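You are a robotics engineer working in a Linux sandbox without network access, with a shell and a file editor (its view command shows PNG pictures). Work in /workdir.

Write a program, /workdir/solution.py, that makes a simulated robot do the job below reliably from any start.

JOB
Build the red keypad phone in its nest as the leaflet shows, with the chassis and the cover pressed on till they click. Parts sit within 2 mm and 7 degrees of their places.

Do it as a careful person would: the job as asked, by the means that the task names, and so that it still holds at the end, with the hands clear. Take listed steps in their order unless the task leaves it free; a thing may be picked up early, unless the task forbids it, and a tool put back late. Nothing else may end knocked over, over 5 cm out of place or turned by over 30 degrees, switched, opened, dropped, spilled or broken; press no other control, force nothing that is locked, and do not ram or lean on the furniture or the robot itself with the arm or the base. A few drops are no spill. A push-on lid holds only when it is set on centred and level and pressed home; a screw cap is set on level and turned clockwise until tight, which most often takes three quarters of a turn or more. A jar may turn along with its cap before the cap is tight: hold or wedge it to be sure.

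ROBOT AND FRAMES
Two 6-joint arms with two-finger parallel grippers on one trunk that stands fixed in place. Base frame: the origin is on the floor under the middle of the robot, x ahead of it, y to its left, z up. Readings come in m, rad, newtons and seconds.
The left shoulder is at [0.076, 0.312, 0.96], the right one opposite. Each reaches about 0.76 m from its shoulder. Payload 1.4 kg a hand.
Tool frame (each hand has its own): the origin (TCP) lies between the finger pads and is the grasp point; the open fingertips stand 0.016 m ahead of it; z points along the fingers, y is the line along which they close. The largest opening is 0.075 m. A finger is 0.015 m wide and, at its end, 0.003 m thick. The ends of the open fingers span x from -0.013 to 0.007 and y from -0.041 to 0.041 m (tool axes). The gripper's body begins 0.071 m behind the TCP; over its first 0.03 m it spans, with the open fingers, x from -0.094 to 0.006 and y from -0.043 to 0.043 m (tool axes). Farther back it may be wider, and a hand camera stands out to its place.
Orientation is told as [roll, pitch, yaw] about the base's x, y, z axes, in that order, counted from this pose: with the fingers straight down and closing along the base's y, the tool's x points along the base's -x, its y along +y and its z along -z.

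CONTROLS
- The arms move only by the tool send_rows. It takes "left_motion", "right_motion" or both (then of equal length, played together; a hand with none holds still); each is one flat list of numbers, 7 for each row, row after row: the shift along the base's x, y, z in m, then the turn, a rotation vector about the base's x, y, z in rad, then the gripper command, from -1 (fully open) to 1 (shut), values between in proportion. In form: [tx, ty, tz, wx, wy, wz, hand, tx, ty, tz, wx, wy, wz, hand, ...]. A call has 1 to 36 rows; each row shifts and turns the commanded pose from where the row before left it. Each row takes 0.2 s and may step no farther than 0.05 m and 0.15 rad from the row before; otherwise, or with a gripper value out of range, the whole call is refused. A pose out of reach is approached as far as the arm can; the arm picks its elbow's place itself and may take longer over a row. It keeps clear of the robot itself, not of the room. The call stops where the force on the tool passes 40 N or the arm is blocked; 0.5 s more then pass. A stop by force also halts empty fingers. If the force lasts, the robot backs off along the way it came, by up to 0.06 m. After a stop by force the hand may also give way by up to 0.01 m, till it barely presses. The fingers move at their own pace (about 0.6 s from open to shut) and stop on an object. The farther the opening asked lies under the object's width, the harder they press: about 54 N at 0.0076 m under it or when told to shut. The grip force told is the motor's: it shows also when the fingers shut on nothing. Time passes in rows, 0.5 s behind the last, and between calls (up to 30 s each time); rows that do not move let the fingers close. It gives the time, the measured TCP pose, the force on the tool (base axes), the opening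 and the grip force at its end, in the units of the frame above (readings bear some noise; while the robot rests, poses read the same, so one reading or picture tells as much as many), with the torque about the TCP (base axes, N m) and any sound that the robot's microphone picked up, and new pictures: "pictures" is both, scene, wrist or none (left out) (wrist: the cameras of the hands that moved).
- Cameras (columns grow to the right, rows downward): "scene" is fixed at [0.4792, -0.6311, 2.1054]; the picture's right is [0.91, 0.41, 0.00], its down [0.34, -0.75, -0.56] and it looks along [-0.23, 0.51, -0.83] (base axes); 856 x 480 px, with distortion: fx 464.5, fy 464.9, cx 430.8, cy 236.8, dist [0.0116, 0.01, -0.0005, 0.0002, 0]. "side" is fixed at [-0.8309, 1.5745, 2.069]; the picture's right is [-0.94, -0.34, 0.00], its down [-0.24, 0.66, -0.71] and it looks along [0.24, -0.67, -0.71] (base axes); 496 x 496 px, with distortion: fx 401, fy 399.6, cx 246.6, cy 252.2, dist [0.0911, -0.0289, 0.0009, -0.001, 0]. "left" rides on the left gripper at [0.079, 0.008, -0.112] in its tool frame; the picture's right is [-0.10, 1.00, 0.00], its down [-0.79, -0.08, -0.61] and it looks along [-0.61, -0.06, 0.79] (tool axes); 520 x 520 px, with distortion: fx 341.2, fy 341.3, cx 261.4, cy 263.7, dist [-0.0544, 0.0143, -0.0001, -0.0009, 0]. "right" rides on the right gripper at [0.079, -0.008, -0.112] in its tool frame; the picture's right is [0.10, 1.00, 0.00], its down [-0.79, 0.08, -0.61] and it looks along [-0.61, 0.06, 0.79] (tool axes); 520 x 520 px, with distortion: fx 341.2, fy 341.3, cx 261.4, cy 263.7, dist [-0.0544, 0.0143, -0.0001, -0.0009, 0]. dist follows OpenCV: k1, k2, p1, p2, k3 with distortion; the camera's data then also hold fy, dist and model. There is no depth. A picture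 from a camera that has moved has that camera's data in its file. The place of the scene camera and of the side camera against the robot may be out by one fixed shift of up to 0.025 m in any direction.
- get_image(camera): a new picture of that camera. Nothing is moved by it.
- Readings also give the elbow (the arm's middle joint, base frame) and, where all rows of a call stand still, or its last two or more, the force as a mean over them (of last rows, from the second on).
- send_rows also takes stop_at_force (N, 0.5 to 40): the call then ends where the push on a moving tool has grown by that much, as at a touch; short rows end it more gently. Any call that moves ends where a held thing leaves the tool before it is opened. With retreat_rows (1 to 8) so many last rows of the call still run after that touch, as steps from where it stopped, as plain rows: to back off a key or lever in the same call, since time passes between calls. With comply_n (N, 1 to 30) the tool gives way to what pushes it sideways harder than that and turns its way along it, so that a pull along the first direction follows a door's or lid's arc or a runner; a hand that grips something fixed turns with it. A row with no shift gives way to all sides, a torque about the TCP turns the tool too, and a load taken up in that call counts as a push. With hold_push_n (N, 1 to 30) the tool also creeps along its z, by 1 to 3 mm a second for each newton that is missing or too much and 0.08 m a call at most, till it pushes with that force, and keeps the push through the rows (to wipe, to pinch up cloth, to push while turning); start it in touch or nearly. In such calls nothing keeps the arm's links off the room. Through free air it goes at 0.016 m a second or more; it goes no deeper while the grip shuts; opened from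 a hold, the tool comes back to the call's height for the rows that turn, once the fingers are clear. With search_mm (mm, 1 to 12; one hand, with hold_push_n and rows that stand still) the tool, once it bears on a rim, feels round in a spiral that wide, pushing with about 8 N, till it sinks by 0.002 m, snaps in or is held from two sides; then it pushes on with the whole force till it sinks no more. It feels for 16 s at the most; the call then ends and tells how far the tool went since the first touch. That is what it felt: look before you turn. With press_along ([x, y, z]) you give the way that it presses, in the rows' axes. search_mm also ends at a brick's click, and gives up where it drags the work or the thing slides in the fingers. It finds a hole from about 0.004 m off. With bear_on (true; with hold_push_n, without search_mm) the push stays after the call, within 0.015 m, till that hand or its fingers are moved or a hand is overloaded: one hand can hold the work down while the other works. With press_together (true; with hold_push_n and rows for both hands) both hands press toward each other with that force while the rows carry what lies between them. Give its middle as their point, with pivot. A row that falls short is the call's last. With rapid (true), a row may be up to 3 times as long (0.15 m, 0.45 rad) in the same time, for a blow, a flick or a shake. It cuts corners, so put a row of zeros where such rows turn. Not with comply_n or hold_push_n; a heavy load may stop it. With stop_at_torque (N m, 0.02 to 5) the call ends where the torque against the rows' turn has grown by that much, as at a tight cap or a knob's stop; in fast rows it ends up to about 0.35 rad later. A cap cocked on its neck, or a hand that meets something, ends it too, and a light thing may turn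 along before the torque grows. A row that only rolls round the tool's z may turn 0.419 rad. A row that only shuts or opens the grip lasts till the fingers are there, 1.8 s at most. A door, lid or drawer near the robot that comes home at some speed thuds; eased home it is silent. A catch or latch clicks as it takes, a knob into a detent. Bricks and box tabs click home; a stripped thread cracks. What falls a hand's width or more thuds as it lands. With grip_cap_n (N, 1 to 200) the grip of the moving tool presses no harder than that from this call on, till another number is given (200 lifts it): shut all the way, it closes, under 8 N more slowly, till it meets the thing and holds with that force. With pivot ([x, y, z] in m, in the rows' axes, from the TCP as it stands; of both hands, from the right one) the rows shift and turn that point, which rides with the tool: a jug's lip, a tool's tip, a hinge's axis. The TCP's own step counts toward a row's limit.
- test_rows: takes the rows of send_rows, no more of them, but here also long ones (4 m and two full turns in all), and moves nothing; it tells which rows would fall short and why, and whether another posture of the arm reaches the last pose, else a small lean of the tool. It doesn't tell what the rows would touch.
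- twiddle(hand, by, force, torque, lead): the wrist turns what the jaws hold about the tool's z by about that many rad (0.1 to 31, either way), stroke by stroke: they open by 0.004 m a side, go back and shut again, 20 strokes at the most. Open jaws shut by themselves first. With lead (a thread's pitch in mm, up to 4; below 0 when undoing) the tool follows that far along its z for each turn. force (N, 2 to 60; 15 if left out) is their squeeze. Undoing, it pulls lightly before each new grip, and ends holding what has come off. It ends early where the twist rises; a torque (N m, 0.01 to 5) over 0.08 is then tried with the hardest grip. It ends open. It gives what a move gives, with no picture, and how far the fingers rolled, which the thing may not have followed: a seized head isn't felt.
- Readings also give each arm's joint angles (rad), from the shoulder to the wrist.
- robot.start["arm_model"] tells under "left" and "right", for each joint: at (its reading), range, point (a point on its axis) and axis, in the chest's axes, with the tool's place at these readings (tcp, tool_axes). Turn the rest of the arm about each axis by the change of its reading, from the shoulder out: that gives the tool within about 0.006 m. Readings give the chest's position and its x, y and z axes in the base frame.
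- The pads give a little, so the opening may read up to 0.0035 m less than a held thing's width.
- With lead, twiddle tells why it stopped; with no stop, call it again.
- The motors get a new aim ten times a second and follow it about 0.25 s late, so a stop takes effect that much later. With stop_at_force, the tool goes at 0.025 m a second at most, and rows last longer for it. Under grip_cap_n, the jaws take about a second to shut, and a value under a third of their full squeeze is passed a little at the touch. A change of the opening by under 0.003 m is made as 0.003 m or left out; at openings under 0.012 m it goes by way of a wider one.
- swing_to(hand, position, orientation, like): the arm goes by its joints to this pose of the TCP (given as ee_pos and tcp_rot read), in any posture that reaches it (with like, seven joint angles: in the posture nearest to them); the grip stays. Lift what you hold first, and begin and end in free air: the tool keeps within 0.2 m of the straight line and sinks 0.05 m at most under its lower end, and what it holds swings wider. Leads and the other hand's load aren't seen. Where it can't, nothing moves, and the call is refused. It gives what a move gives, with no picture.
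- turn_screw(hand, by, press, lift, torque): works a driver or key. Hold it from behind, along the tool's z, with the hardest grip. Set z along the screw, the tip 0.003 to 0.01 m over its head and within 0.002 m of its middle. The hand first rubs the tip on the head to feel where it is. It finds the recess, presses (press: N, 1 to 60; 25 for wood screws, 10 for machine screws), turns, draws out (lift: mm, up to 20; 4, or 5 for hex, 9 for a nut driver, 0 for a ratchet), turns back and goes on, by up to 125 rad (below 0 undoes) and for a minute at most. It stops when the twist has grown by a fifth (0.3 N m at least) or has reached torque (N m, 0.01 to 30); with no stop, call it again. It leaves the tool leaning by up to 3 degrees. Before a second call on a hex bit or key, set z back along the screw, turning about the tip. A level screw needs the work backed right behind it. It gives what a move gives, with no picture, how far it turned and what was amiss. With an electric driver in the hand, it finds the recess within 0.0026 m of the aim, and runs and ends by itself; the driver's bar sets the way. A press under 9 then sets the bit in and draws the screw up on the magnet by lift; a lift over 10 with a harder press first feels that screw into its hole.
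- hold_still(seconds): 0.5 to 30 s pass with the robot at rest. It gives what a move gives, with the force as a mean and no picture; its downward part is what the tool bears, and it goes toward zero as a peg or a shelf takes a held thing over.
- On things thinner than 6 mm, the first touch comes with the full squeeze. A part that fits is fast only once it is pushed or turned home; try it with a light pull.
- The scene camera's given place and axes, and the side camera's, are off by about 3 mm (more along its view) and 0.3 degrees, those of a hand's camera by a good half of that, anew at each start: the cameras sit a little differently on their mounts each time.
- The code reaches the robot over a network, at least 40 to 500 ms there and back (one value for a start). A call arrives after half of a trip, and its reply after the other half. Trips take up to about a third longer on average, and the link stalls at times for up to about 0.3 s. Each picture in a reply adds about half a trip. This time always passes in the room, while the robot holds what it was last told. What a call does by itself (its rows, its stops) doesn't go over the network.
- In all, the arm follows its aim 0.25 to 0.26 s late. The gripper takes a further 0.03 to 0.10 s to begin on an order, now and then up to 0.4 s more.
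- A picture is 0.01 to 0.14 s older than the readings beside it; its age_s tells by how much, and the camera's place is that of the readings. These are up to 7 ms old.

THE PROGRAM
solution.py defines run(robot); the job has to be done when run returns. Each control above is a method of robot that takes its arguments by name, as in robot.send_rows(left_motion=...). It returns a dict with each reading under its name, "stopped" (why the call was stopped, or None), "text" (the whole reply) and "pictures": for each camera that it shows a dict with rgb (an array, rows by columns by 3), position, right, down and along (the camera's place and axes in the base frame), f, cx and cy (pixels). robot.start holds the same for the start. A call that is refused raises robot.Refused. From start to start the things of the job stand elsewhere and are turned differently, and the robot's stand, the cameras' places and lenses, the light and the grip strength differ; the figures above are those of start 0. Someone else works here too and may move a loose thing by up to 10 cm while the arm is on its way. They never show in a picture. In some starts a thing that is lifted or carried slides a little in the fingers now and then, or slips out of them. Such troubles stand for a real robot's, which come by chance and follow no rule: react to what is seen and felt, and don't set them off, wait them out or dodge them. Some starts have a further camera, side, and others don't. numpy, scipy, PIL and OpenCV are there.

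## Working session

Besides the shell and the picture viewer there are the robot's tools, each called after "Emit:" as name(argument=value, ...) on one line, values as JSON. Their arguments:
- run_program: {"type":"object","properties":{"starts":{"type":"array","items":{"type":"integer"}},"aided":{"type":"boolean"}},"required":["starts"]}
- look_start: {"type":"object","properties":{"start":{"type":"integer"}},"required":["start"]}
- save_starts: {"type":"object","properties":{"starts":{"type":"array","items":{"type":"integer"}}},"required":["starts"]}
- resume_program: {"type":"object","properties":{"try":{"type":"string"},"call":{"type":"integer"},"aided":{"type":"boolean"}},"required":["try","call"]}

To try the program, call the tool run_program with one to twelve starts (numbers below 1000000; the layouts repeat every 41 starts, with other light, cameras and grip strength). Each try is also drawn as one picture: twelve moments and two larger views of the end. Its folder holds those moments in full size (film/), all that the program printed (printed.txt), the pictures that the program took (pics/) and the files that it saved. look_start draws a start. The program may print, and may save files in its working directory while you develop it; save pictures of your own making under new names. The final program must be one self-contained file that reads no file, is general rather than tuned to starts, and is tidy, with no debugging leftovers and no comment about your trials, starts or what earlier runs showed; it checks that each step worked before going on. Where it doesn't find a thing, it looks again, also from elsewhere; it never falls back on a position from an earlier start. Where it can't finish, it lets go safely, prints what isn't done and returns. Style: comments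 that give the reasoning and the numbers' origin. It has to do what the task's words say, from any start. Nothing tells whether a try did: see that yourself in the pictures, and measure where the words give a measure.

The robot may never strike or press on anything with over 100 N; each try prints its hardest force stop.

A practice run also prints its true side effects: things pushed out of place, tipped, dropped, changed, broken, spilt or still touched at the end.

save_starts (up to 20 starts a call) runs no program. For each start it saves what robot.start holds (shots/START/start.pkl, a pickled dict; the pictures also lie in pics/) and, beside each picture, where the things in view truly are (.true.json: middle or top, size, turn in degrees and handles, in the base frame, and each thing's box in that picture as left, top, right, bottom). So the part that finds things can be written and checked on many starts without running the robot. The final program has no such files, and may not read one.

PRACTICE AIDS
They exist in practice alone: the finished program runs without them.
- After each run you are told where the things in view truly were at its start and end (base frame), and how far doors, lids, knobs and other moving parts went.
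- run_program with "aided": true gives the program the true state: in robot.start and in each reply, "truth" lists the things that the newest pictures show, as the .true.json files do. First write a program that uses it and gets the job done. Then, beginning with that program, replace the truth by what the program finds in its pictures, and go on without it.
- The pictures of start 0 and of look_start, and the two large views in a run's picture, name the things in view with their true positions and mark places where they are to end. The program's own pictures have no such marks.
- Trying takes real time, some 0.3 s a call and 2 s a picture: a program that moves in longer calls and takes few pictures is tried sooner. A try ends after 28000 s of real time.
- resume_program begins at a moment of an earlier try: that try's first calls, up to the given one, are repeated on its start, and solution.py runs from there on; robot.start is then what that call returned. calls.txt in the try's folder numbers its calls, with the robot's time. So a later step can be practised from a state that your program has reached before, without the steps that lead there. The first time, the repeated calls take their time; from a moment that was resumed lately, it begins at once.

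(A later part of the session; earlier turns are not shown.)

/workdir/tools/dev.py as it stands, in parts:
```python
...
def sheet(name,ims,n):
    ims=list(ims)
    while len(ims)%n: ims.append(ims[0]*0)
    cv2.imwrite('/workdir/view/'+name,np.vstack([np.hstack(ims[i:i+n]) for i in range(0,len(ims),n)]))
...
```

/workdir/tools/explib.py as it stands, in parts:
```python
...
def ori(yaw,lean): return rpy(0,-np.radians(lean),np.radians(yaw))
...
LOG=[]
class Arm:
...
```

View /workdir/view/p.png

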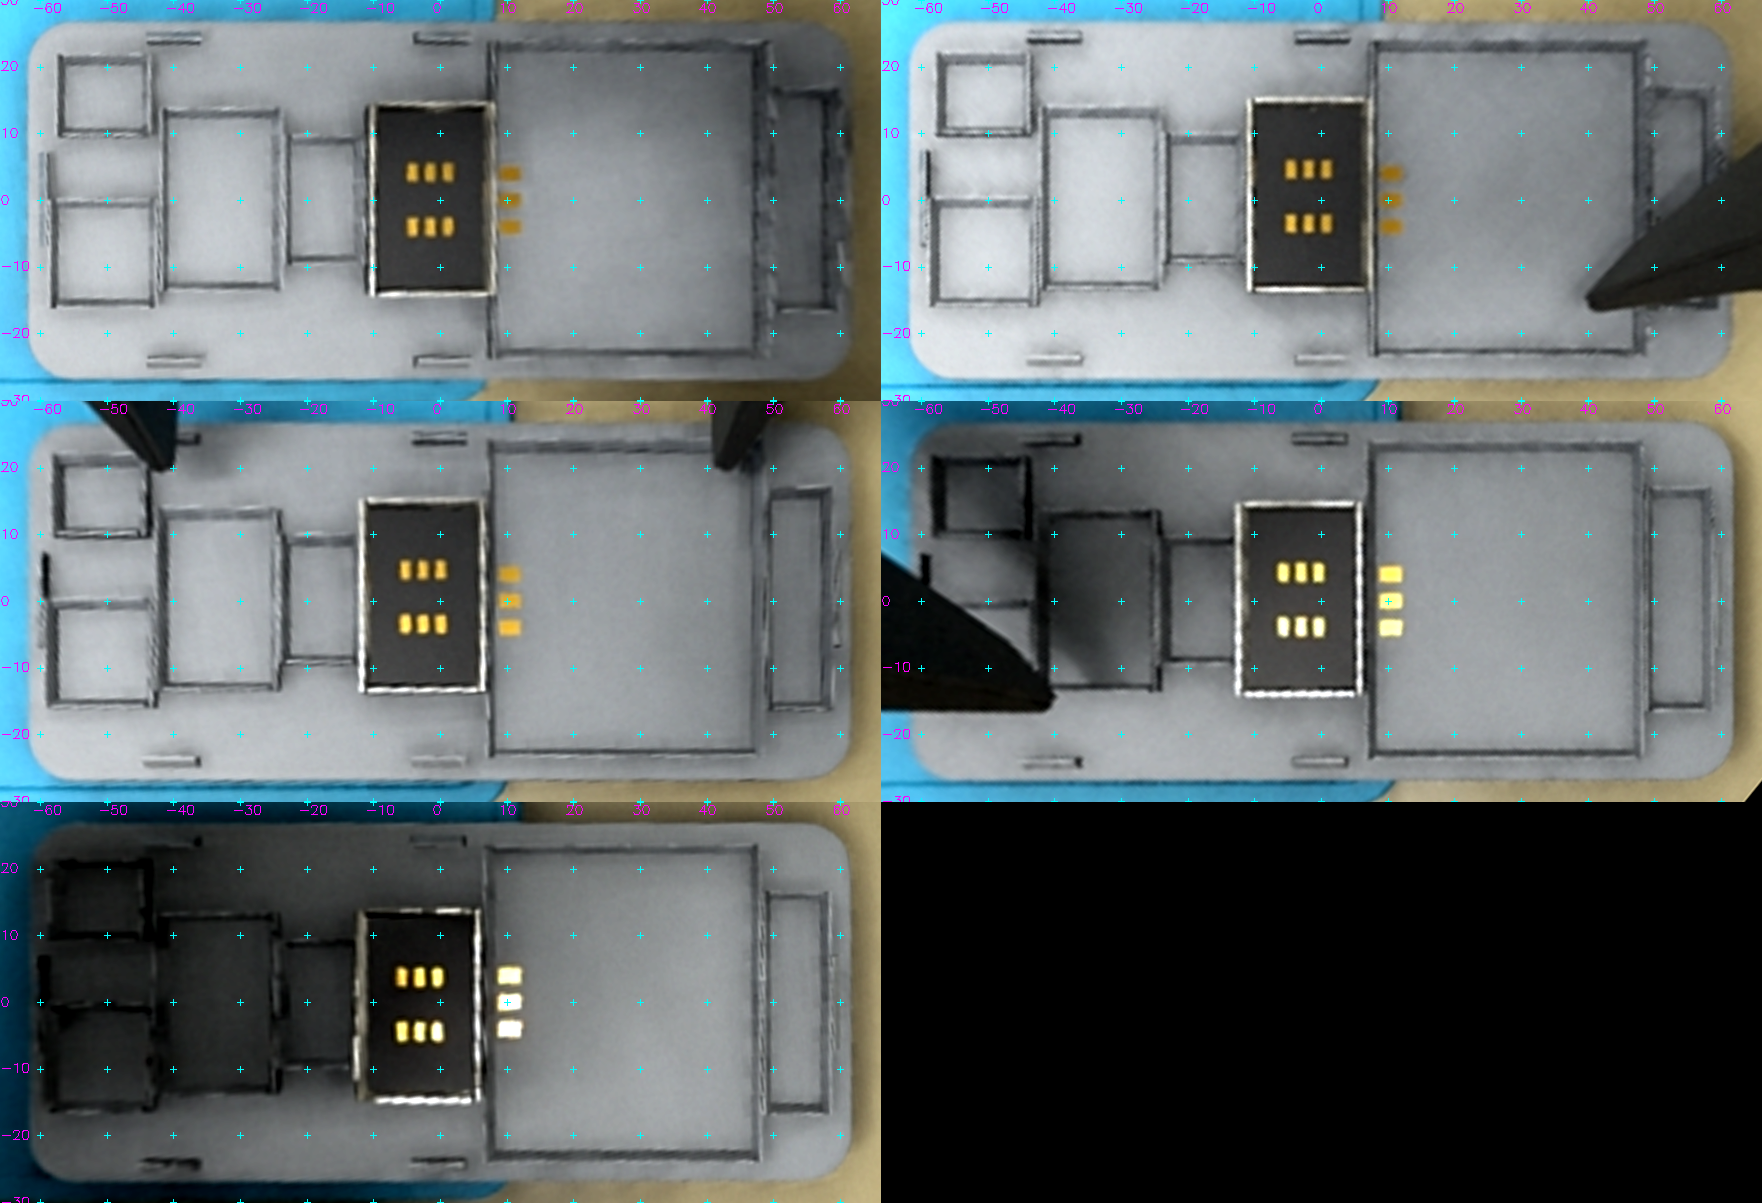

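```bash
cd /workdir; df -h . | tail -1; du -sh runs/*; ls runs/008_start4 runs/008_start4/pics | head -20; cat runs/008_start4/pics/$(ls runs/008_start4/pics | grep json | head -1); cat tools/explib.py > solution.py; cat >> solution.py <<'EOF'
def run(robot):
    L=Arm(robot,'left'); R=Arm(robot,'right')
    for x,y,z,lean in ((0.24,0.22,1.0,-5),(0.36,0.2,1.0,0),(0.47,0.2,0.97,0)):
        kw={}
        for A,s in ((L,1),(R,-1)):
            p=np.array([x,s*y,z]); Rr=ori(0,lean); n=12
            kw[A.side+'_motion']=[float(v) for v in (list((p-A.p)/n)+list(Rot.from_matrix(Rr@A.R.T).as_rotvec()/n)+[-1])*n+[0]*6+[-1]]
            A.p,A.R=p,Rr
        o=robot.send_rows(pictures='wrist',**kw); print('reach' in o['text'],o['stopped']); LOG.append(o)
    pickle.dump(LOG,open('log.pkl','wb'))
EOF
```

```text
/dev/vda        252G  1.9G   80G   3% /
30M	runs/004_start0
30M	runs/005_start0
94M	runs/006_start4
29M	runs/007_start11
85M	runs/008_start4
runs/008_start4:
calls.txt
film
film.png
log.pkl
pics
printed.txt
solution.py

runs/008_start4/pics:
000_left.json
000_left.png
000_right.json
000_right.png
000_scene.json
000_scene.png
000_side.json
000_side.png
006_left.json
006_left.png
{"position": [0.1736, 0.1112, 1.1255], "right": [0.0992, 0.995, -0.0033], "down": [0.7912, -0.0769, 0.6067], "along": [0.6034, -0.0628, -0.7949], "f": 341.2, "cx": 261.4, "cy": 263.7, "fy": 341.3, "dist": [-0.0544, 0.0143, -0.0001, -0.0009, 0], "model": "radial", "age_s": 0.017}
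```

Emit:
run_program(starts=[0,1,2,3,5,6,7,8,9,10,12,33])

```text
start 0: the program ran to its end; ended at 10 s after 3 calls; force stops 0; side effects: none; picture: runs/009_start0/film.png
truly, at the start (base frame, m): face shell middle [0.364, 0.348, 0.755], turned -106.0 degrees; earpiece middle [0.596, 0.327, 0.752], turned -106.0 degrees; display middle [0.533, 0.344, 0.752], turned -106.0 degrees; keypad middle [0.51, 0.264, 0.752], turned -106.0 degrees; main board middle [0.446, 0.325, 0.751], turned -106.0 degrees; camera middle [0.591, -0.109, 0.753], turned -84.0 degrees; torch lamp middle [0.595, -0.153, 0.753], turned -84.0 degrees; loudspeaker middle [0.536, -0.24, 0.753], turned -84.0 degrees; vibration motor middle [0.6, -0.197, 0.753], turned -84.0 degrees; small battery middle [0.524, -0.126, 0.753], turned -84.0 degrees; aerial middle [0.531, -0.188, 0.753], turned -84.0 degrees; test card middle [0.605, -0.24, 0.75], turned -84.0 degrees; chassis middle [0.339, -0.117, 0.748], turned -85.0 degrees; battery cover middle [0.462, -0.248, 0.747], turned 77.0 degrees; thumb nut middle [0.369, 0.494, 0.747], turned -90.0 degrees; thumb nut middle [0.369, 0.552, 0.747], turned -90.0 degrees
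truly, at the end (base frame, m): face shell middle [0.364, 0.348, 0.755], turned -106.0 degrees; earpiece middle [0.596, 0.327, 0.752], turned -106.0 degrees; display middle [0.533, 0.344, 0.752], turned -106.0 degrees; keypad middle [0.51, 0.264, 0.752], turned -106.0 degrees; microphone middle [0.574, 0.246, 0.752], turned -106.0 degrees; main board middle [0.446, 0.325, 0.751], turned -106.0 degrees; camera middle [0.591, -0.109, 0.753], turned -84.0 degrees; torch lamp middle [0.595, -0.153, 0.753], turned -84.0 degrees; loudspeaker middle [0.536, -0.24, 0.753], turned -84.0 degrees; vibration motor middle [0.6, -0.197, 0.753], turned -84.0 degrees; small battery middle [0.524, -0.126, 0.753], turned -84.0 degrees; aerial middle [0.531, -0.188, 0.753], turned -84.0 degrees; test card middle [0.605, -0.24, 0.75], turned -84.0 degrees; chassis middle [0.339, -0.117, 0.748], turned -85.0 degrees; battery cover middle [0.462, -0.248, 0.747], turned 77.0 degrees; blue parts mat middle [0.478, -0.187, 0.745], turned -84.0 degrees
False None
False None
True None

start 1: the program ran to its end; ended at 10 s after 3 calls; force stops 0; side effects: none; picture: runs/009_start1/film.png
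truly, at the start (base frame, m): face shell middle [0.309, 0.392, 0.755], turned -99.0 degrees; earpiece middle [0.543, 0.4, 0.752], turned -99.0 degrees; display middle [0.478, 0.409, 0.752], turned -99.0 degrees; keypad middle [0.465, 0.326, 0.752], turned -99.0 degrees; main board middle [0.394, 0.379, 0.751], turned -99.0 degrees; loudspeaker middle [0.503, -0.176, 0.753], turned -77.0 degrees; vibration motor middle [0.561, -0.126, 0.753], turned -77.0 degrees; small battery middle [0.477, -0.065, 0.753], turned -77.0 degrees; aerial middle [0.491, -0.125, 0.753], turned -77.0 degrees; test card middle [0.571, -0.168, 0.75], turned -77.0 degrees; chassis middle [0.294, 0.164, 0.746], turned -125.0 degrees; battery cover middle [0.389, -0.081, 0.747], turned 82.0 degrees; blue parts mat middle [0.416, 0.376, 0.745], turned -99.0 degrees; blue parts mat middle [0.439, -0.131, 0.745], turned -77.0 degrees
truly, at the end (base frame, m): face shell middle [0.309, 0.392, 0.755], turned -99.0 degrees; earpiece middle [0.543, 0.4, 0.752], turned -99.0 degrees; display middle [0.478, 0.409, 0.752], turned -99.0 degrees; keypad middle [0.465, 0.326, 0.752], turned -99.0 degrees; microphone middle [0.53, 0.317, 0.752], turned -99.0 degrees; main board middle [0.394, 0.379, 0.751], turned -99.0 degrees; camera middle [0.541, -0.04, 0.753], turned -77.0 degrees; torch lamp middle [0.551, -0.083, 0.753], turned -77.0 degrees; loudspeaker middle [0.503, -0.176, 0.753], turned -77.0 degrees; vibration motor middle [0.561, -0.126, 0.753], turned -77.0 degrees; small battery middle [0.477, -0.065, 0.753], turned -77.0 degrees; aerial middle [0.491, -0.125, 0.753], turned -77.0 degrees; test card middle [0.571, -0.168, 0.75], turned -77.0 degrees; chassis middle [0.294, 0.164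, 0.746], turned -125.0 degrees; battery cover middle [0.389, -0.081, 0.747], turned 82.0 degrees; blue parts mat middle [0.439, -0.131, 0.745], turned -77.0 degrees
False None
False None
True None

start 2: the program ran to its end; ended at 9 s after 3 calls; force stops 0; side effects: none; picture: runs/009_start2/film.png
truly, at the start (base frame, m): face shell middle [0.28, 0.214, 0.755], turned -95.0 degrees; earpiece middle [0.513, 0.235, 0.752], turned -95.0 degrees; display middle [0.447, 0.241, 0.752], turned -95.0 degrees; keypad middle [0.44, 0.158, 0.752], turned -95.0 degrees; microphone middle [0.506, 0.152, 0.752], turned -95.0 degrees; main board middle [0.366, 0.206, 0.751], turned -95.0 degrees; camera middle [0.488, -0.126, 0.753], turned -97.0 degrees; torch lamp middle [0.483, -0.17, 0.753], turned -97.0 degrees; loudspeaker middle [0.406, -0.241, 0.753], turned -97.0 degrees; vibration motor middle [0.478, -0.213, 0.753], turned -97.0 degrees; small battery middle [0.42, -0.128, 0.753], turned -97.0 degrees; aerial middle [0.412, -0.189, 0.753], turned -97.0 degrees; test card middle [0.473, -0.257, 0.75], turned -97.0 degrees; chassis middle [0.245, -0.129, 0.749], turned -83.0 degrees; battery cover middle [0.599, -0.301, 0.744], turned 19.0 degrees; thumb nut middle [0.269, 0.444, 0.747], turned -90.0 degrees
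truly, at the end (base frame, m): face shell middle [0.28, 0.214, 0.755], turned -95.0 degrees; earpiece middle [0.513, 0.235, 0.752], turned -95.0 degrees; display middle [0.447, 0.241, 0.752], turned -95.0 degrees; keypad middle [0.44, 0.158, 0.752], turned -95.0 degrees; microphone middle [0.506, 0.152, 0.752], turned -95.0 degrees; main board middle [0.366, 0.206, 0.751], turned -95.0 degrees; camera middle [0.488, -0.126, 0.753], turned -97.0 degrees; torch lamp middle [0.483, -0.17, 0.753], turned -97.0 degrees; loudspeaker middle [0.406, -0.241, 0.753], turned -97.0 degrees; vibration motor middle [0.478, -0.213, 0.753], turned -97.0 degrees; small battery middle [0.42, -0.128, 0.753], turned -97.0 degrees; aerial middle [0.412, -0.189, 0.753], turned -97.0 degrees; test card middle [0.473, -0.257, 0.75], turned -97.0 degrees; chassis middle [0.245, -0.129, 0.749], turned -83.0 degrees; battery cover middle [0.599, -0.301, 0.744], turned 19.0 degrees; blue parts mat middle [0.388, 0.204, 0.745], turned -95.0 degrees
False None
False None
True None

start 3: the program ran to its end; ended at 9 s after 3 calls; force stops 0; side effects: none; picture: runs/009_start3/film.png
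truly, at the start (base frame, m): face shell middle [0.239, 0.249, 0.755], turned -84.0 degrees; earpiece middle [0.463, 0.316, 0.752], turned -84.0 degrees; display middle [0.398, 0.309, 0.752], turned -84.0 degrees; keypad middle [0.407, 0.225, 0.752], turned -84.0 degrees; main board middle [0.325, 0.258, 0.751], turned -84.0 degrees; camera middle [0.473, -0.168, 0.753], turned -104.0 degrees; torch lamp middle [0.463, -0.211, 0.753], turned -104.0 degrees; loudspeaker middle [0.378, -0.272, 0.753], turned -104.0 degrees; vibration motor middle [0.452, -0.253, 0.753], turned -104.0 degrees; small battery middle [0.405, -0.161, 0.753], turned -104.0 degrees; aerial middle [0.39, -0.222, 0.753], turned -104.0 degrees; test card middle [0.442, -0.296, 0.75], turned -104.0 degrees; chassis middle [0.211, -0.25, 0.749], turned -105.0 degrees; battery cover middle [0.238, 0.021, 0.744], turned 158.0 degrees; blue parts mat middle [0.341, -0.203, 0.745], turned -104.0 degrees; blue parts mat middle [0.347, 0.261, 0.745], turned -84.0 degrees
truly, at the end (base frame, m): face shell middle [0.239, 0.249, 0.755], turned -84.0 degrees; earpiece middle [0.463, 0.316, 0.752], turned -84.0 degrees; display middle [0.398, 0.309, 0.752], turned -84.0 degrees; keypad middle [0.407, 0.225, 0.752], turned -84.0 degrees; microphone middle [0.472, 0.232, 0.752], turned -84.0 degrees; main board middle [0.325, 0.258, 0.751], turned -84.0 degrees; camera middle [0.473, -0.168, 0.753], turned -104.0 degrees; torch lamp middle [0.463, -0.211, 0.753], turned -104.0 degrees; loudspeaker middle [0.378, -0.272, 0.753], turned -104.0 degrees; vibration motor middle [0.452, -0.253, 0.753], turned -104.0 degrees; small battery middle [0.405, -0.161, 0.753], turned -104.0 degrees; aerial middle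 [0.39, -0.222, 0.753], turned -104.0 degrees; test card middle [0.442, -0.296, 0.75], turned -104.0 degrees; chassis middle [0.211, -0.25, 0.749], turned -105.0 degrees; battery cover middle [0.238, 0.021, 0.744], turned 158.0 degrees; blue parts mat middle [0.341, -0.203, 0.745], turned -104.0 degrees
False None
False None
True None

start 5: the program ran to its end; ended at 11 s after 3 calls; force stops 0; side effects: none; picture: runs/009_start5/film.png
truly, at the start (base frame, m): face shell middle [0.245, 0.265, 0.755], turned -110.0 degrees; earpiece middle [0.475, 0.224, 0.752], turned -110.0 degrees; display middle [0.413, 0.247, 0.752], turned -110.0 degrees; keypad middle [0.384, 0.168, 0.752], turned -110.0 degrees; microphone middle [0.446, 0.145, 0.752], turned -110.0 degrees; main board middle [0.325, 0.235, 0.751], turned -110.0 degrees; camera middle [0.484, -0.142, 0.753], turned -90.0 degrees; torch lamp middle [0.484, -0.186, 0.753], turned -90.0 degrees; loudspeaker middle [0.416, -0.266, 0.753], turned -90.0 degrees; vibration motor middle [0.484, -0.23, 0.753], turned -90.0 degrees; small battery middle [0.416, -0.152, 0.753], turned -90.0 degrees; aerial middle [0.416, -0.214, 0.753], turned -90.0 degrees; test card middle [0.484, -0.274, 0.75], turned -90.0 degrees; chassis middle [0.254, -0.054, 0.746], turned 22.0 degrees; battery cover middle [0.457, -0.353, 0.744], turned 160.0 degrees; blue parts mat middle [0.346, 0.227, 0.745], turned -110.0 degrees
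truly, at the end (base frame, m): face shell middle [0.245, 0.265, 0.755], turned -110.0 degrees; earpiece middle [0.475, 0.224, 0.752], turned -110.0 degrees; display middle [0.413, 0.247, 0.752], turned -110.0 degrees; keypad middle [0.384, 0.168, 0.752], turned -110.0 degrees; microphone middle [0.446, 0.145, 0.752], turned -110.0 degrees; main board middle [0.325, 0.235, 0.751], turned -110.0 degrees; camera middle [0.484, -0.142, 0.753], turned -90.0 degrees; torch lamp middle [0.484, -0.186, 0.753], turned -90.0 degrees; loudspeaker middle [0.416, -0.266, 0.753], turned -90.0 degrees; vibration motor middle [0.484, -0.23, 0.753], turned -90.0 degrees; small battery middle [0.416, -0.152, 0.753], turned -90.0 degrees; aerial middle [0.416, -0.214, 0.753], turned -90.0 degrees; test card middle [0.484, -0.274, 0.75], turned -90.0 degrees; chassis middle [0.254, -0.054, 0.746], turned 22.0 degrees; battery cover middle [0.457, -0.353, 0.744], turned 160.0 degrees; blue parts mat middle [0.364, -0.208, 0.745], turned -90.0 degrees
False None
False None
True None

start 6: the program ran to its end; ended at 9 s after 3 calls; force stops 0; side effects: none; picture: runs/009_start6/film.png
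truly, at the start (base frame, m): face shell middle [0.248, 0.152, 0.755], turned -84.0 degrees; earpiece middle [0.473, 0.217, 0.752], turned -84.0 degrees; display middle [0.407, 0.21, 0.752], turned -84.0 degrees; keypad middle [0.415, 0.126, 0.752], turned -84.0 degrees; microphone middle [0.481, 0.133, 0.752], turned -84.0 degrees; main board middle [0.334, 0.16, 0.751], turned -84.0 degrees; camera middle [0.441, -0.214, 0.753], turned -83.0 degrees; torch lamp middle [0.447, -0.258, 0.753], turned -83.0 degrees; loudspeaker middle [0.389, -0.345, 0.753], turned -83.0 degrees; vibration motor middle [0.452, -0.301, 0.753], turned -83.0 degrees; small battery middle [0.375, -0.232, 0.753], turned -83.0 degrees; aerial middle [0.383, -0.294, 0.753], turned -83.0 degrees; test card middle [0.458, -0.345, 0.75], turned -83.0 degrees; chassis middle [0.282, -0.398, 0.749], turned -156.0 degrees; battery cover middle [0.218, -0.065, 0.744], turned -81.0 degrees; blue parts mat middle [0.355, 0.163, 0.745], turned -84.0 degrees
truly, at the end (base frame, m): face shell middle [0.248, 0.152, 0.755], turned -84.0 degrees; earpiece middle [0.473, 0.217, 0.752], turned -84.0 degrees; display middle [0.407, 0.21, 0.752], turned -84.0 degrees; keypad middle [0.415, 0.126, 0.752], turned -84.0 degrees; microphone middle [0.481, 0.133, 0.752], turned -84.0 degrees; main board middle [0.334, 0.16, 0.751], turned -84.0 degrees; camera middle [0.441, -0.214, 0.753], turned -83.0 degrees; torch lamp middle [0.447, -0.258, 0.753], turned -83.0 degrees; loudspeaker middle [0.389, -0.345, 0.753], turned -83.0 degrees; vibration motor middle [0.452, -0.301, 0.753], turned -83.0 degrees; small battery middle [0.375, -0.232, 0.753], turned -83.0 degrees; aerial middle [0.383, -0.294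, 0.753], turned -83.0 degrees; test card middle [0.458, -0.345, 0.75], turned -83.0 degrees; chassis middle [0.282, -0.398, 0.749], turned -156.0 degrees; battery cover middle [0.218, -0.065, 0.744], turned -81.0 degrees; blue parts mat middle [0.355, 0.163, 0.745], turned -84.0 degrees
False None
False None
True None

start 7: the program ran to its end; ended at 10 s after 3 calls; force stops 0; side effects: none; picture: runs/009_start7/film.png
truly, at the start (base frame, m): face shell middle [0.28, 0.222, 0.755], turned -78.0 degrees; earpiece middle [0.496, 0.313, 0.752], turned -78.0 degrees; display middle [0.431, 0.299, 0.752], turned -78.0 degrees; keypad middle [0.449, 0.217, 0.752], turned -78.0 degrees; main board middle [0.364, 0.241, 0.751], turned -78.0 degrees; camera middle [0.606, -0.177, 0.753], turned -98.0 degrees; torch lamp middle [0.6, -0.221, 0.753], turned -98.0 degrees; loudspeaker middle [0.521, -0.291, 0.753], turned -98.0 degrees; vibration motor middle [0.594, -0.264, 0.753], turned -98.0 degrees; small battery middle [0.537, -0.178, 0.753], turned -98.0 degrees; aerial middle [0.528, -0.239, 0.753], turned -98.0 degrees; test card middle [0.587, -0.308, 0.75], turned -98.0 degrees; chassis middle [0.296, -0.01, 0.746], turned -63.0 degrees; battery cover middle [0.403, -0.215, 0.747], turned -115.0 degrees; blue parts mat middle [0.385, 0.246, 0.745], turned -78.0 degrees; thumb nut middle [0.319, 0.444, 0.747], turned -90.0 degrees
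truly, at the end (base frame, m): face shell middle [0.28, 0.222, 0.755], turned -78.0 degrees; earpiece middle [0.496, 0.313, 0.752], turned -78.0 degrees; display middle [0.431, 0.299, 0.752], turned -78.0 degrees; keypad middle [0.449, 0.217, 0.752], turned -78.0 degrees; microphone middle [0.514, 0.231, 0.752], turned -78.0 degrees; main board middle [0.364, 0.241, 0.751], turned -78.0 degrees; camera middle [0.606, -0.177, 0.753], turned -98.0 degrees; torch lamp middle [0.6, -0.221, 0.753], turned -98.0 degrees; loudspeaker middle [0.521, -0.291, 0.753], turned -98.0 degrees; vibration motor middle [0.594, -0.264, 0.753], turned -98.0 degrees; small battery middle [0.537, -0.178, 0.753], turned -98.0 degrees; aerial middle [0.528, -0.239, 0.753], turned -98.0 degrees; test card middle [0.587, -0.308, 0.75], turned -98.0 degrees; chassis middle [0.296, -0.01, 0.746], turned -63.0 degrees; battery cover middle [0.403, -0.215, 0.747], turned -115.0 degrees; blue parts mat middle [0.478, -0.226, 0.745], turned -98.0 degrees
False None
False None
True None

start 8: the program ran to its end; ended at 10 s after 3 calls; force stops 0; side effects: none; picture: runs/009_start8/film.png
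truly, at the start (base frame, m): face shell middle [0.28, 0.078, 0.755], turned -77.0 degrees; earpiece middle [0.495, 0.171, 0.752], turned -77.0 degrees; display middle [0.431, 0.156, 0.752], turned -77.0 degrees; keypad middle [0.45, 0.074, 0.752], turned -77.0 degrees; microphone middle [0.514, 0.089, 0.752], turned -77.0 degrees; main board middle [0.364, 0.097, 0.751], turned -77.0 degrees; camera middle [0.478, -0.275, 0.753], turned -93.0 degrees; torch lamp middle [0.475, -0.319, 0.753], turned -93.0 degrees; loudspeaker middle [0.403, -0.395, 0.753], turned -93.0 degrees; vibration motor middle [0.473, -0.363, 0.753], turned -93.0 degrees; small battery middle [0.41, -0.281, 0.753], turned -93.0 degrees; aerial middle [0.406, -0.343, 0.753], turned -93.0 degrees; test card middle [0.47, -0.407, 0.75], turned -93.0 degrees; chassis middle [0.234, -0.143, 0.746], turned -34.0 degrees; battery cover middle [0.236, -0.385, 0.747], turned 104.0 degrees; stop sleeve middle [0.339, 0.354, 0.752], turned -90.0 degrees
truly, at the end (base frame, m): face shell middle [0.28, 0.078, 0.755], turned -77.0 degrees; earpiece middle [0.495, 0.171, 0.752], turned -77.0 degrees; display middle [0.431, 0.156, 0.752], turned -77.0 degrees; keypad middle [0.45, 0.074, 0.752], turned -77.0 degrees; microphone middle [0.514, 0.089, 0.752], turned -77.0 degrees; main board middle [0.364, 0.097, 0.751], turned -77.0 degrees; camera middle [0.478, -0.275, 0.753], turned -93.0 degrees; torch lamp middle [0.475, -0.319, 0.753], turned -93.0 degrees; loudspeaker middle [0.403, -0.395, 0.753], turned -93.0 degrees; vibration motor middle [0.473, -0.363, 0.753], turned -93.0 degrees; small battery middle [0.41, -0.281, 0.753], turned -93.0 degrees; aerial middle [0.406, -0.343, 0.753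], turned -93.0 degrees; test card middle [0.47, -0.407, 0.75], turned -93.0 degrees; chassis middle [0.234, -0.143, 0.746], turned -34.0 degrees; battery cover middle [0.236, -0.385, 0.747], turned 104.0 degrees; blue parts mat middle [0.385, 0.102, 0.745], turned -77.0 degrees
False None
False None
True None

start 9: the program ran to its end; ended at 9 s after 3 calls; force stops 0; side effects: none; picture: runs/009_start9/film.png
truly, at the start (base frame, m): face shell middle [0.316, 0.141, 0.755], turned -90.0 degrees; earpiece middle [0.546, 0.182, 0.752], turned -90.0 degrees; display middle [0.48, 0.183, 0.752], turned -90.0 degrees; keypad middle [0.479, 0.099, 0.752], turned -90.0 degrees; microphone middle [0.545, 0.098, 0.752], turned -90.0 degrees; main board middle [0.402, 0.141, 0.751], turned -90.0 degrees; camera middle [0.511, -0.182, 0.753], turned -90.0 degrees; torch lamp middle [0.51, -0.226, 0.753], turned -90.0 degrees; loudspeaker middle [0.442, -0.306, 0.753], turned -90.0 degrees; vibration motor middle [0.51, -0.27, 0.753], turned -90.0 degrees; small battery middle [0.443, -0.192, 0.753], turned -90.0 degrees; aerial middle [0.442, -0.254, 0.753], turned -90.0 degrees; test card middle [0.51, -0.314, 0.75], turned -90.0 degrees; chassis middle [0.288, -0.307, 0.749], turned 66.0 degrees; battery cover middle [0.294, -0.11, 0.746], turned 43.0 degrees; thumb nut middle [0.319, 0.452, 0.747], turned -90.0 degrees
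truly, at the end (base frame, m): face shell middle [0.316, 0.141, 0.755], turned -90.0 degrees; earpiece middle [0.546, 0.182, 0.752], turned -90.0 degrees; display middle [0.48, 0.183, 0.752], turned -90.0 degrees; keypad middle [0.479, 0.099, 0.752], turned -90.0 degrees; microphone middle [0.545, 0.098, 0.752], turned -90.0 degrees; main board middle [0.402, 0.141, 0.751], turned -90.0 degrees; camera middle [0.511, -0.182, 0.753], turned -90.0 degrees; torch lamp middle [0.51, -0.226, 0.753], turned -90.0 degrees; loudspeaker middle [0.442, -0.306, 0.753], turned -90.0 degrees; vibration motor middle [0.51, -0.27, 0.753], turned -90.0 degrees; small battery middle [0.443, -0.192, 0.753], turned -90.0 degrees; aerial middle [0.442, -0.254, 0.753], turned -90.0 degrees; test card middle [0.51, -0.314, 0.75], turned -90.0 degrees; chassis middle [0.288, -0.307, 0.749], turned 66.0 degrees; battery cover middle [0.294, -0.11, 0.746], turned 43.0 degrees; blue parts mat middle [0.424, 0.141, 0.745], turned -90.0 degrees
False None
False None
True None

start 10: the program ran to its end; ended at 10 s after 3 calls; force stops 0; side effects: none; picture: runs/009_start10/film.png
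truly, at the start (base frame, m): face shell middle [0.35, 0.287, 0.755], turned -102.0 degrees; earpiece middle [0.584, 0.282, 0.752], turned -102.0 degrees; display middle [0.519, 0.295, 0.752], turned -102.0 degrees; keypad middle [0.502, 0.213, 0.752], turned -102.0 degrees; microphone middle [0.567, 0.2, 0.752], turned -102.0 degrees; main board middle [0.434, 0.27, 0.751], turned -102.0 degrees; camera middle [0.603, -0.104, 0.753], turned -92.0 degrees; torch lamp middle [0.601, -0.148, 0.753], turned -92.0 degrees; loudspeaker middle [0.53, -0.225, 0.753], turned -92.0 degrees; vibration motor middle [0.6, -0.191, 0.753], turned -92.0 degrees; small battery middle [0.534, -0.111, 0.753], turned -92.0 degrees; aerial middle [0.532, -0.173, 0.753], turned -92.0 degrees; test card middle [0.598, -0.235, 0.75], turned -92.0 degrees; chassis middle [0.35, 0.035, 0.746], turned 41.0 degrees; battery cover middle [0.375, -0.253, 0.747], turned -41.0 degrees; thumb nut middle [0.369, 0.494, 0.747], turned -90.0 degrees
truly, at the end (base frame, m): face shell middle [0.35, 0.287, 0.755], turned -102.0 degrees; earpiece middle [0.584, 0.282, 0.752], turned -102.0 degrees; display middle [0.519, 0.295, 0.752], turned -102.0 degrees; keypad middle [0.502, 0.213, 0.752], turned -102.0 degrees; microphone middle [0.567, 0.2, 0.752], turned -102.0 degrees; main board middle [0.434, 0.27, 0.751], turned -102.0 degrees; camera middle [0.603, -0.104, 0.753], turned -92.0 degrees; torch lamp middle [0.601, -0.148, 0.753], turned -92.0 degrees; loudspeaker middle [0.53, -0.225, 0.753], turned -92.0 degrees; vibration motor middle [0.6, -0.191, 0.753], turned -92.0 degrees; small battery middle [0.534, -0.111, 0.753], turned -92.0 degrees; aerial middle [0.532, -0.173, 0.753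], turned -92.0 degrees; test card middle [0.598, -0.235, 0.75], turned -92.0 degrees; chassis middle [0.35, 0.035, 0.746], turned 41.0 degrees; battery cover middle [0.375, -0.253, 0.747], turned -41.0 degrees; blue parts mat middle [0.48, -0.165, 0.745], turned -92.0 degrees
False None
False None
True None

start 12: the program ran to its end; ended at 10 s after 3 calls; force stops 0; side effects: none; picture: runs/009_start12/film.png
truly, at the start (base frame, m): face shell middle [0.268, 0.174, 0.755], turned -89.0 degrees; display middle [0.431, 0.22, 0.752], turned -89.0 degrees; keypad middle [0.433, 0.136, 0.752], turned -89.0 degrees; microphone middle [0.499, 0.138, 0.752], turned -89.0 degrees; main board middle [0.354, 0.176, 0.751], turned -89.0 degrees; camera middle [0.495, -0.19, 0.753], turned -97.0 degrees; torch lamp middle [0.49, -0.233, 0.753], turned -97.0 degrees; loudspeaker middle [0.413, -0.305, 0.753], turned -97.0 degrees; vibration motor middle [0.485, -0.277, 0.753], turned -97.0 degrees; small battery middle [0.426, -0.192, 0.753], turned -97.0 degrees; aerial middle [0.419, -0.253, 0.753], turned -97.0 degrees; test card middle [0.48, -0.321, 0.75], turned -97.0 degrees; chassis middle [0.226, -0.278, 0.749], turned -42.0 degrees; battery cover middle [0.238, -0.093, 0.746], turned 92.0 degrees; blue parts mat middle [0.368, -0.241, 0.745], turned -97.0 degrees; blue parts mat middle [0.376, 0.177, 0.745], turned -89.0 degrees
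truly, at the end (base frame, m): face shell middle [0.268, 0.174, 0.755], turned -89.0 degrees; earpiece middle [0.497, 0.222, 0.752], turned -89.0 degrees; display middle [0.431, 0.22, 0.752], turned -89.0 degrees; keypad middle [0.433, 0.136, 0.752], turned -89.0 degrees; microphone middle [0.499, 0.138, 0.752], turned -89.0 degrees; main board middle [0.354, 0.176, 0.751], turned -89.0 degrees; camera middle [0.495, -0.19, 0.753], turned -97.0 degrees; torch lamp middle [0.49, -0.233, 0.753], turned -97.0 degrees; loudspeaker middle [0.413, -0.305, 0.753], turned -97.0 degrees; vibration motor middle [0.485, -0.277, 0.753], turned -97.0 degrees; small battery middle [0.426, -0.192, 0.753], turned -97.0 degrees; aerial middle [0.419, -0.253, 0.753], turned -97.0 degrees; test card middle [0.48, -0.321, 0.75], turned -97.0 degrees; chassis middle [0.226, -0.278, 0.749], turned -42.0 degrees; battery cover middle [0.238, -0.093, 0.746], turned 92.0 degrees; blue parts mat middle [0.376, 0.177, 0.745], turned -89.0 degrees
False None
False None
True None

start 33: the program ran to its end; ended at 10 s after 3 calls; force stops 0; side effects: none; picture: runs/009_start33/film.png
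truly, at the start (base frame, m): face shell middle [0.381, 0.254, 0.755], turned -98.0 degrees; display middle [0.55, 0.272, 0.752], turned -98.0 degrees; keypad middle [0.538, 0.189, 0.752], turned -98.0 degrees; microphone middle [0.603, 0.179, 0.752], turned -98.0 degrees; main board middle [0.466, 0.242, 0.751], turned -98.0 degrees; loudspeaker middle [0.516, -0.266, 0.753], turned -90.0 degrees; vibration motor middle [0.584, -0.23, 0.753], turned -90.0 degrees; small battery middle [0.516, -0.152, 0.753], turned -90.0 degrees; aerial middle [0.516, -0.214, 0.753], turned -90.0 degrees; test card middle [0.584, -0.274, 0.75], turned -90.0 degrees; chassis middle [0.322, -0.283, 0.748], turned -117.0 degrees; battery cover middle [0.693, -0.3, 0.744], turned -103.0 degrees; blue parts mat middle [0.488, 0.239, 0.745], turned -98.0 degrees; blue parts mat middle [0.464, -0.208, 0.745], turned -90.0 degrees; thumb nut middle [0.369, 0.444, 0.747], turned -90.0 degrees; stop sleeve middle [0.439, 0.454, 0.752], turned -90.0 degrees
truly, at the end (base frame, m): face shell middle [0.381, 0.254, 0.755], turned -98.0 degrees; earpiece middle [0.615, 0.263, 0.752], turned -98.0 degrees; display middle [0.55, 0.272, 0.752], turned -98.0 degrees; keypad middle [0.538, 0.189, 0.752], turned -98.0 degrees; microphone middle [0.603, 0.179, 0.752], turned -98.0 degrees; main board middle [0.466, 0.242, 0.751], turned -98.0 degrees; camera middle [0.584, -0.142, 0.753], turned -90.0 degrees; torch lamp middle [0.584, -0.186, 0.753], turned -90.0 degrees; loudspeaker middle [0.516, -0.266, 0.753], turned -90.0 degrees; vibration motor middle [0.584, -0.23, 0.753], turned -90.0 degrees; small battery middle [0.516, -0.152, 0.753], turned -90.0 degrees; aerial middle [0.516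, -0.214, 0.753], turned -90.0 degrees; test card middle [0.584, -0.274, 0.75], turned -90.0 degrees; chassis middle [0.322, -0.283, 0.748], turned -117.0 degrees; battery cover middle [0.693, -0.3, 0.744], turned -103.0 degrees; blue parts mat middle [0.464, -0.208, 0.745], turned -90.0 degrees
False None
False None
True None
```

```bash
cd /workdir; cat runs/*start33/printed.txt; cat > tools/c7.py <<'EOF'
from dev import *
ims=[]
for r in sorted(glob.glob('runs/0*'))[5::3]:
    l=pickle.load(open(r+'/log.pkl','rb'))
    for s in('left','right'):
        for o in l: ims.append(cv2.resize(o['pictures'][s]['rgb'][::-1,::-1,::-1],None,fx=.6,fy=.6,interpolation=cv2.INTER_AREA))
sheet('p.png',ims,6)
EOF
python3 tools/c7.py
```

```text
False None
False None
True None
```

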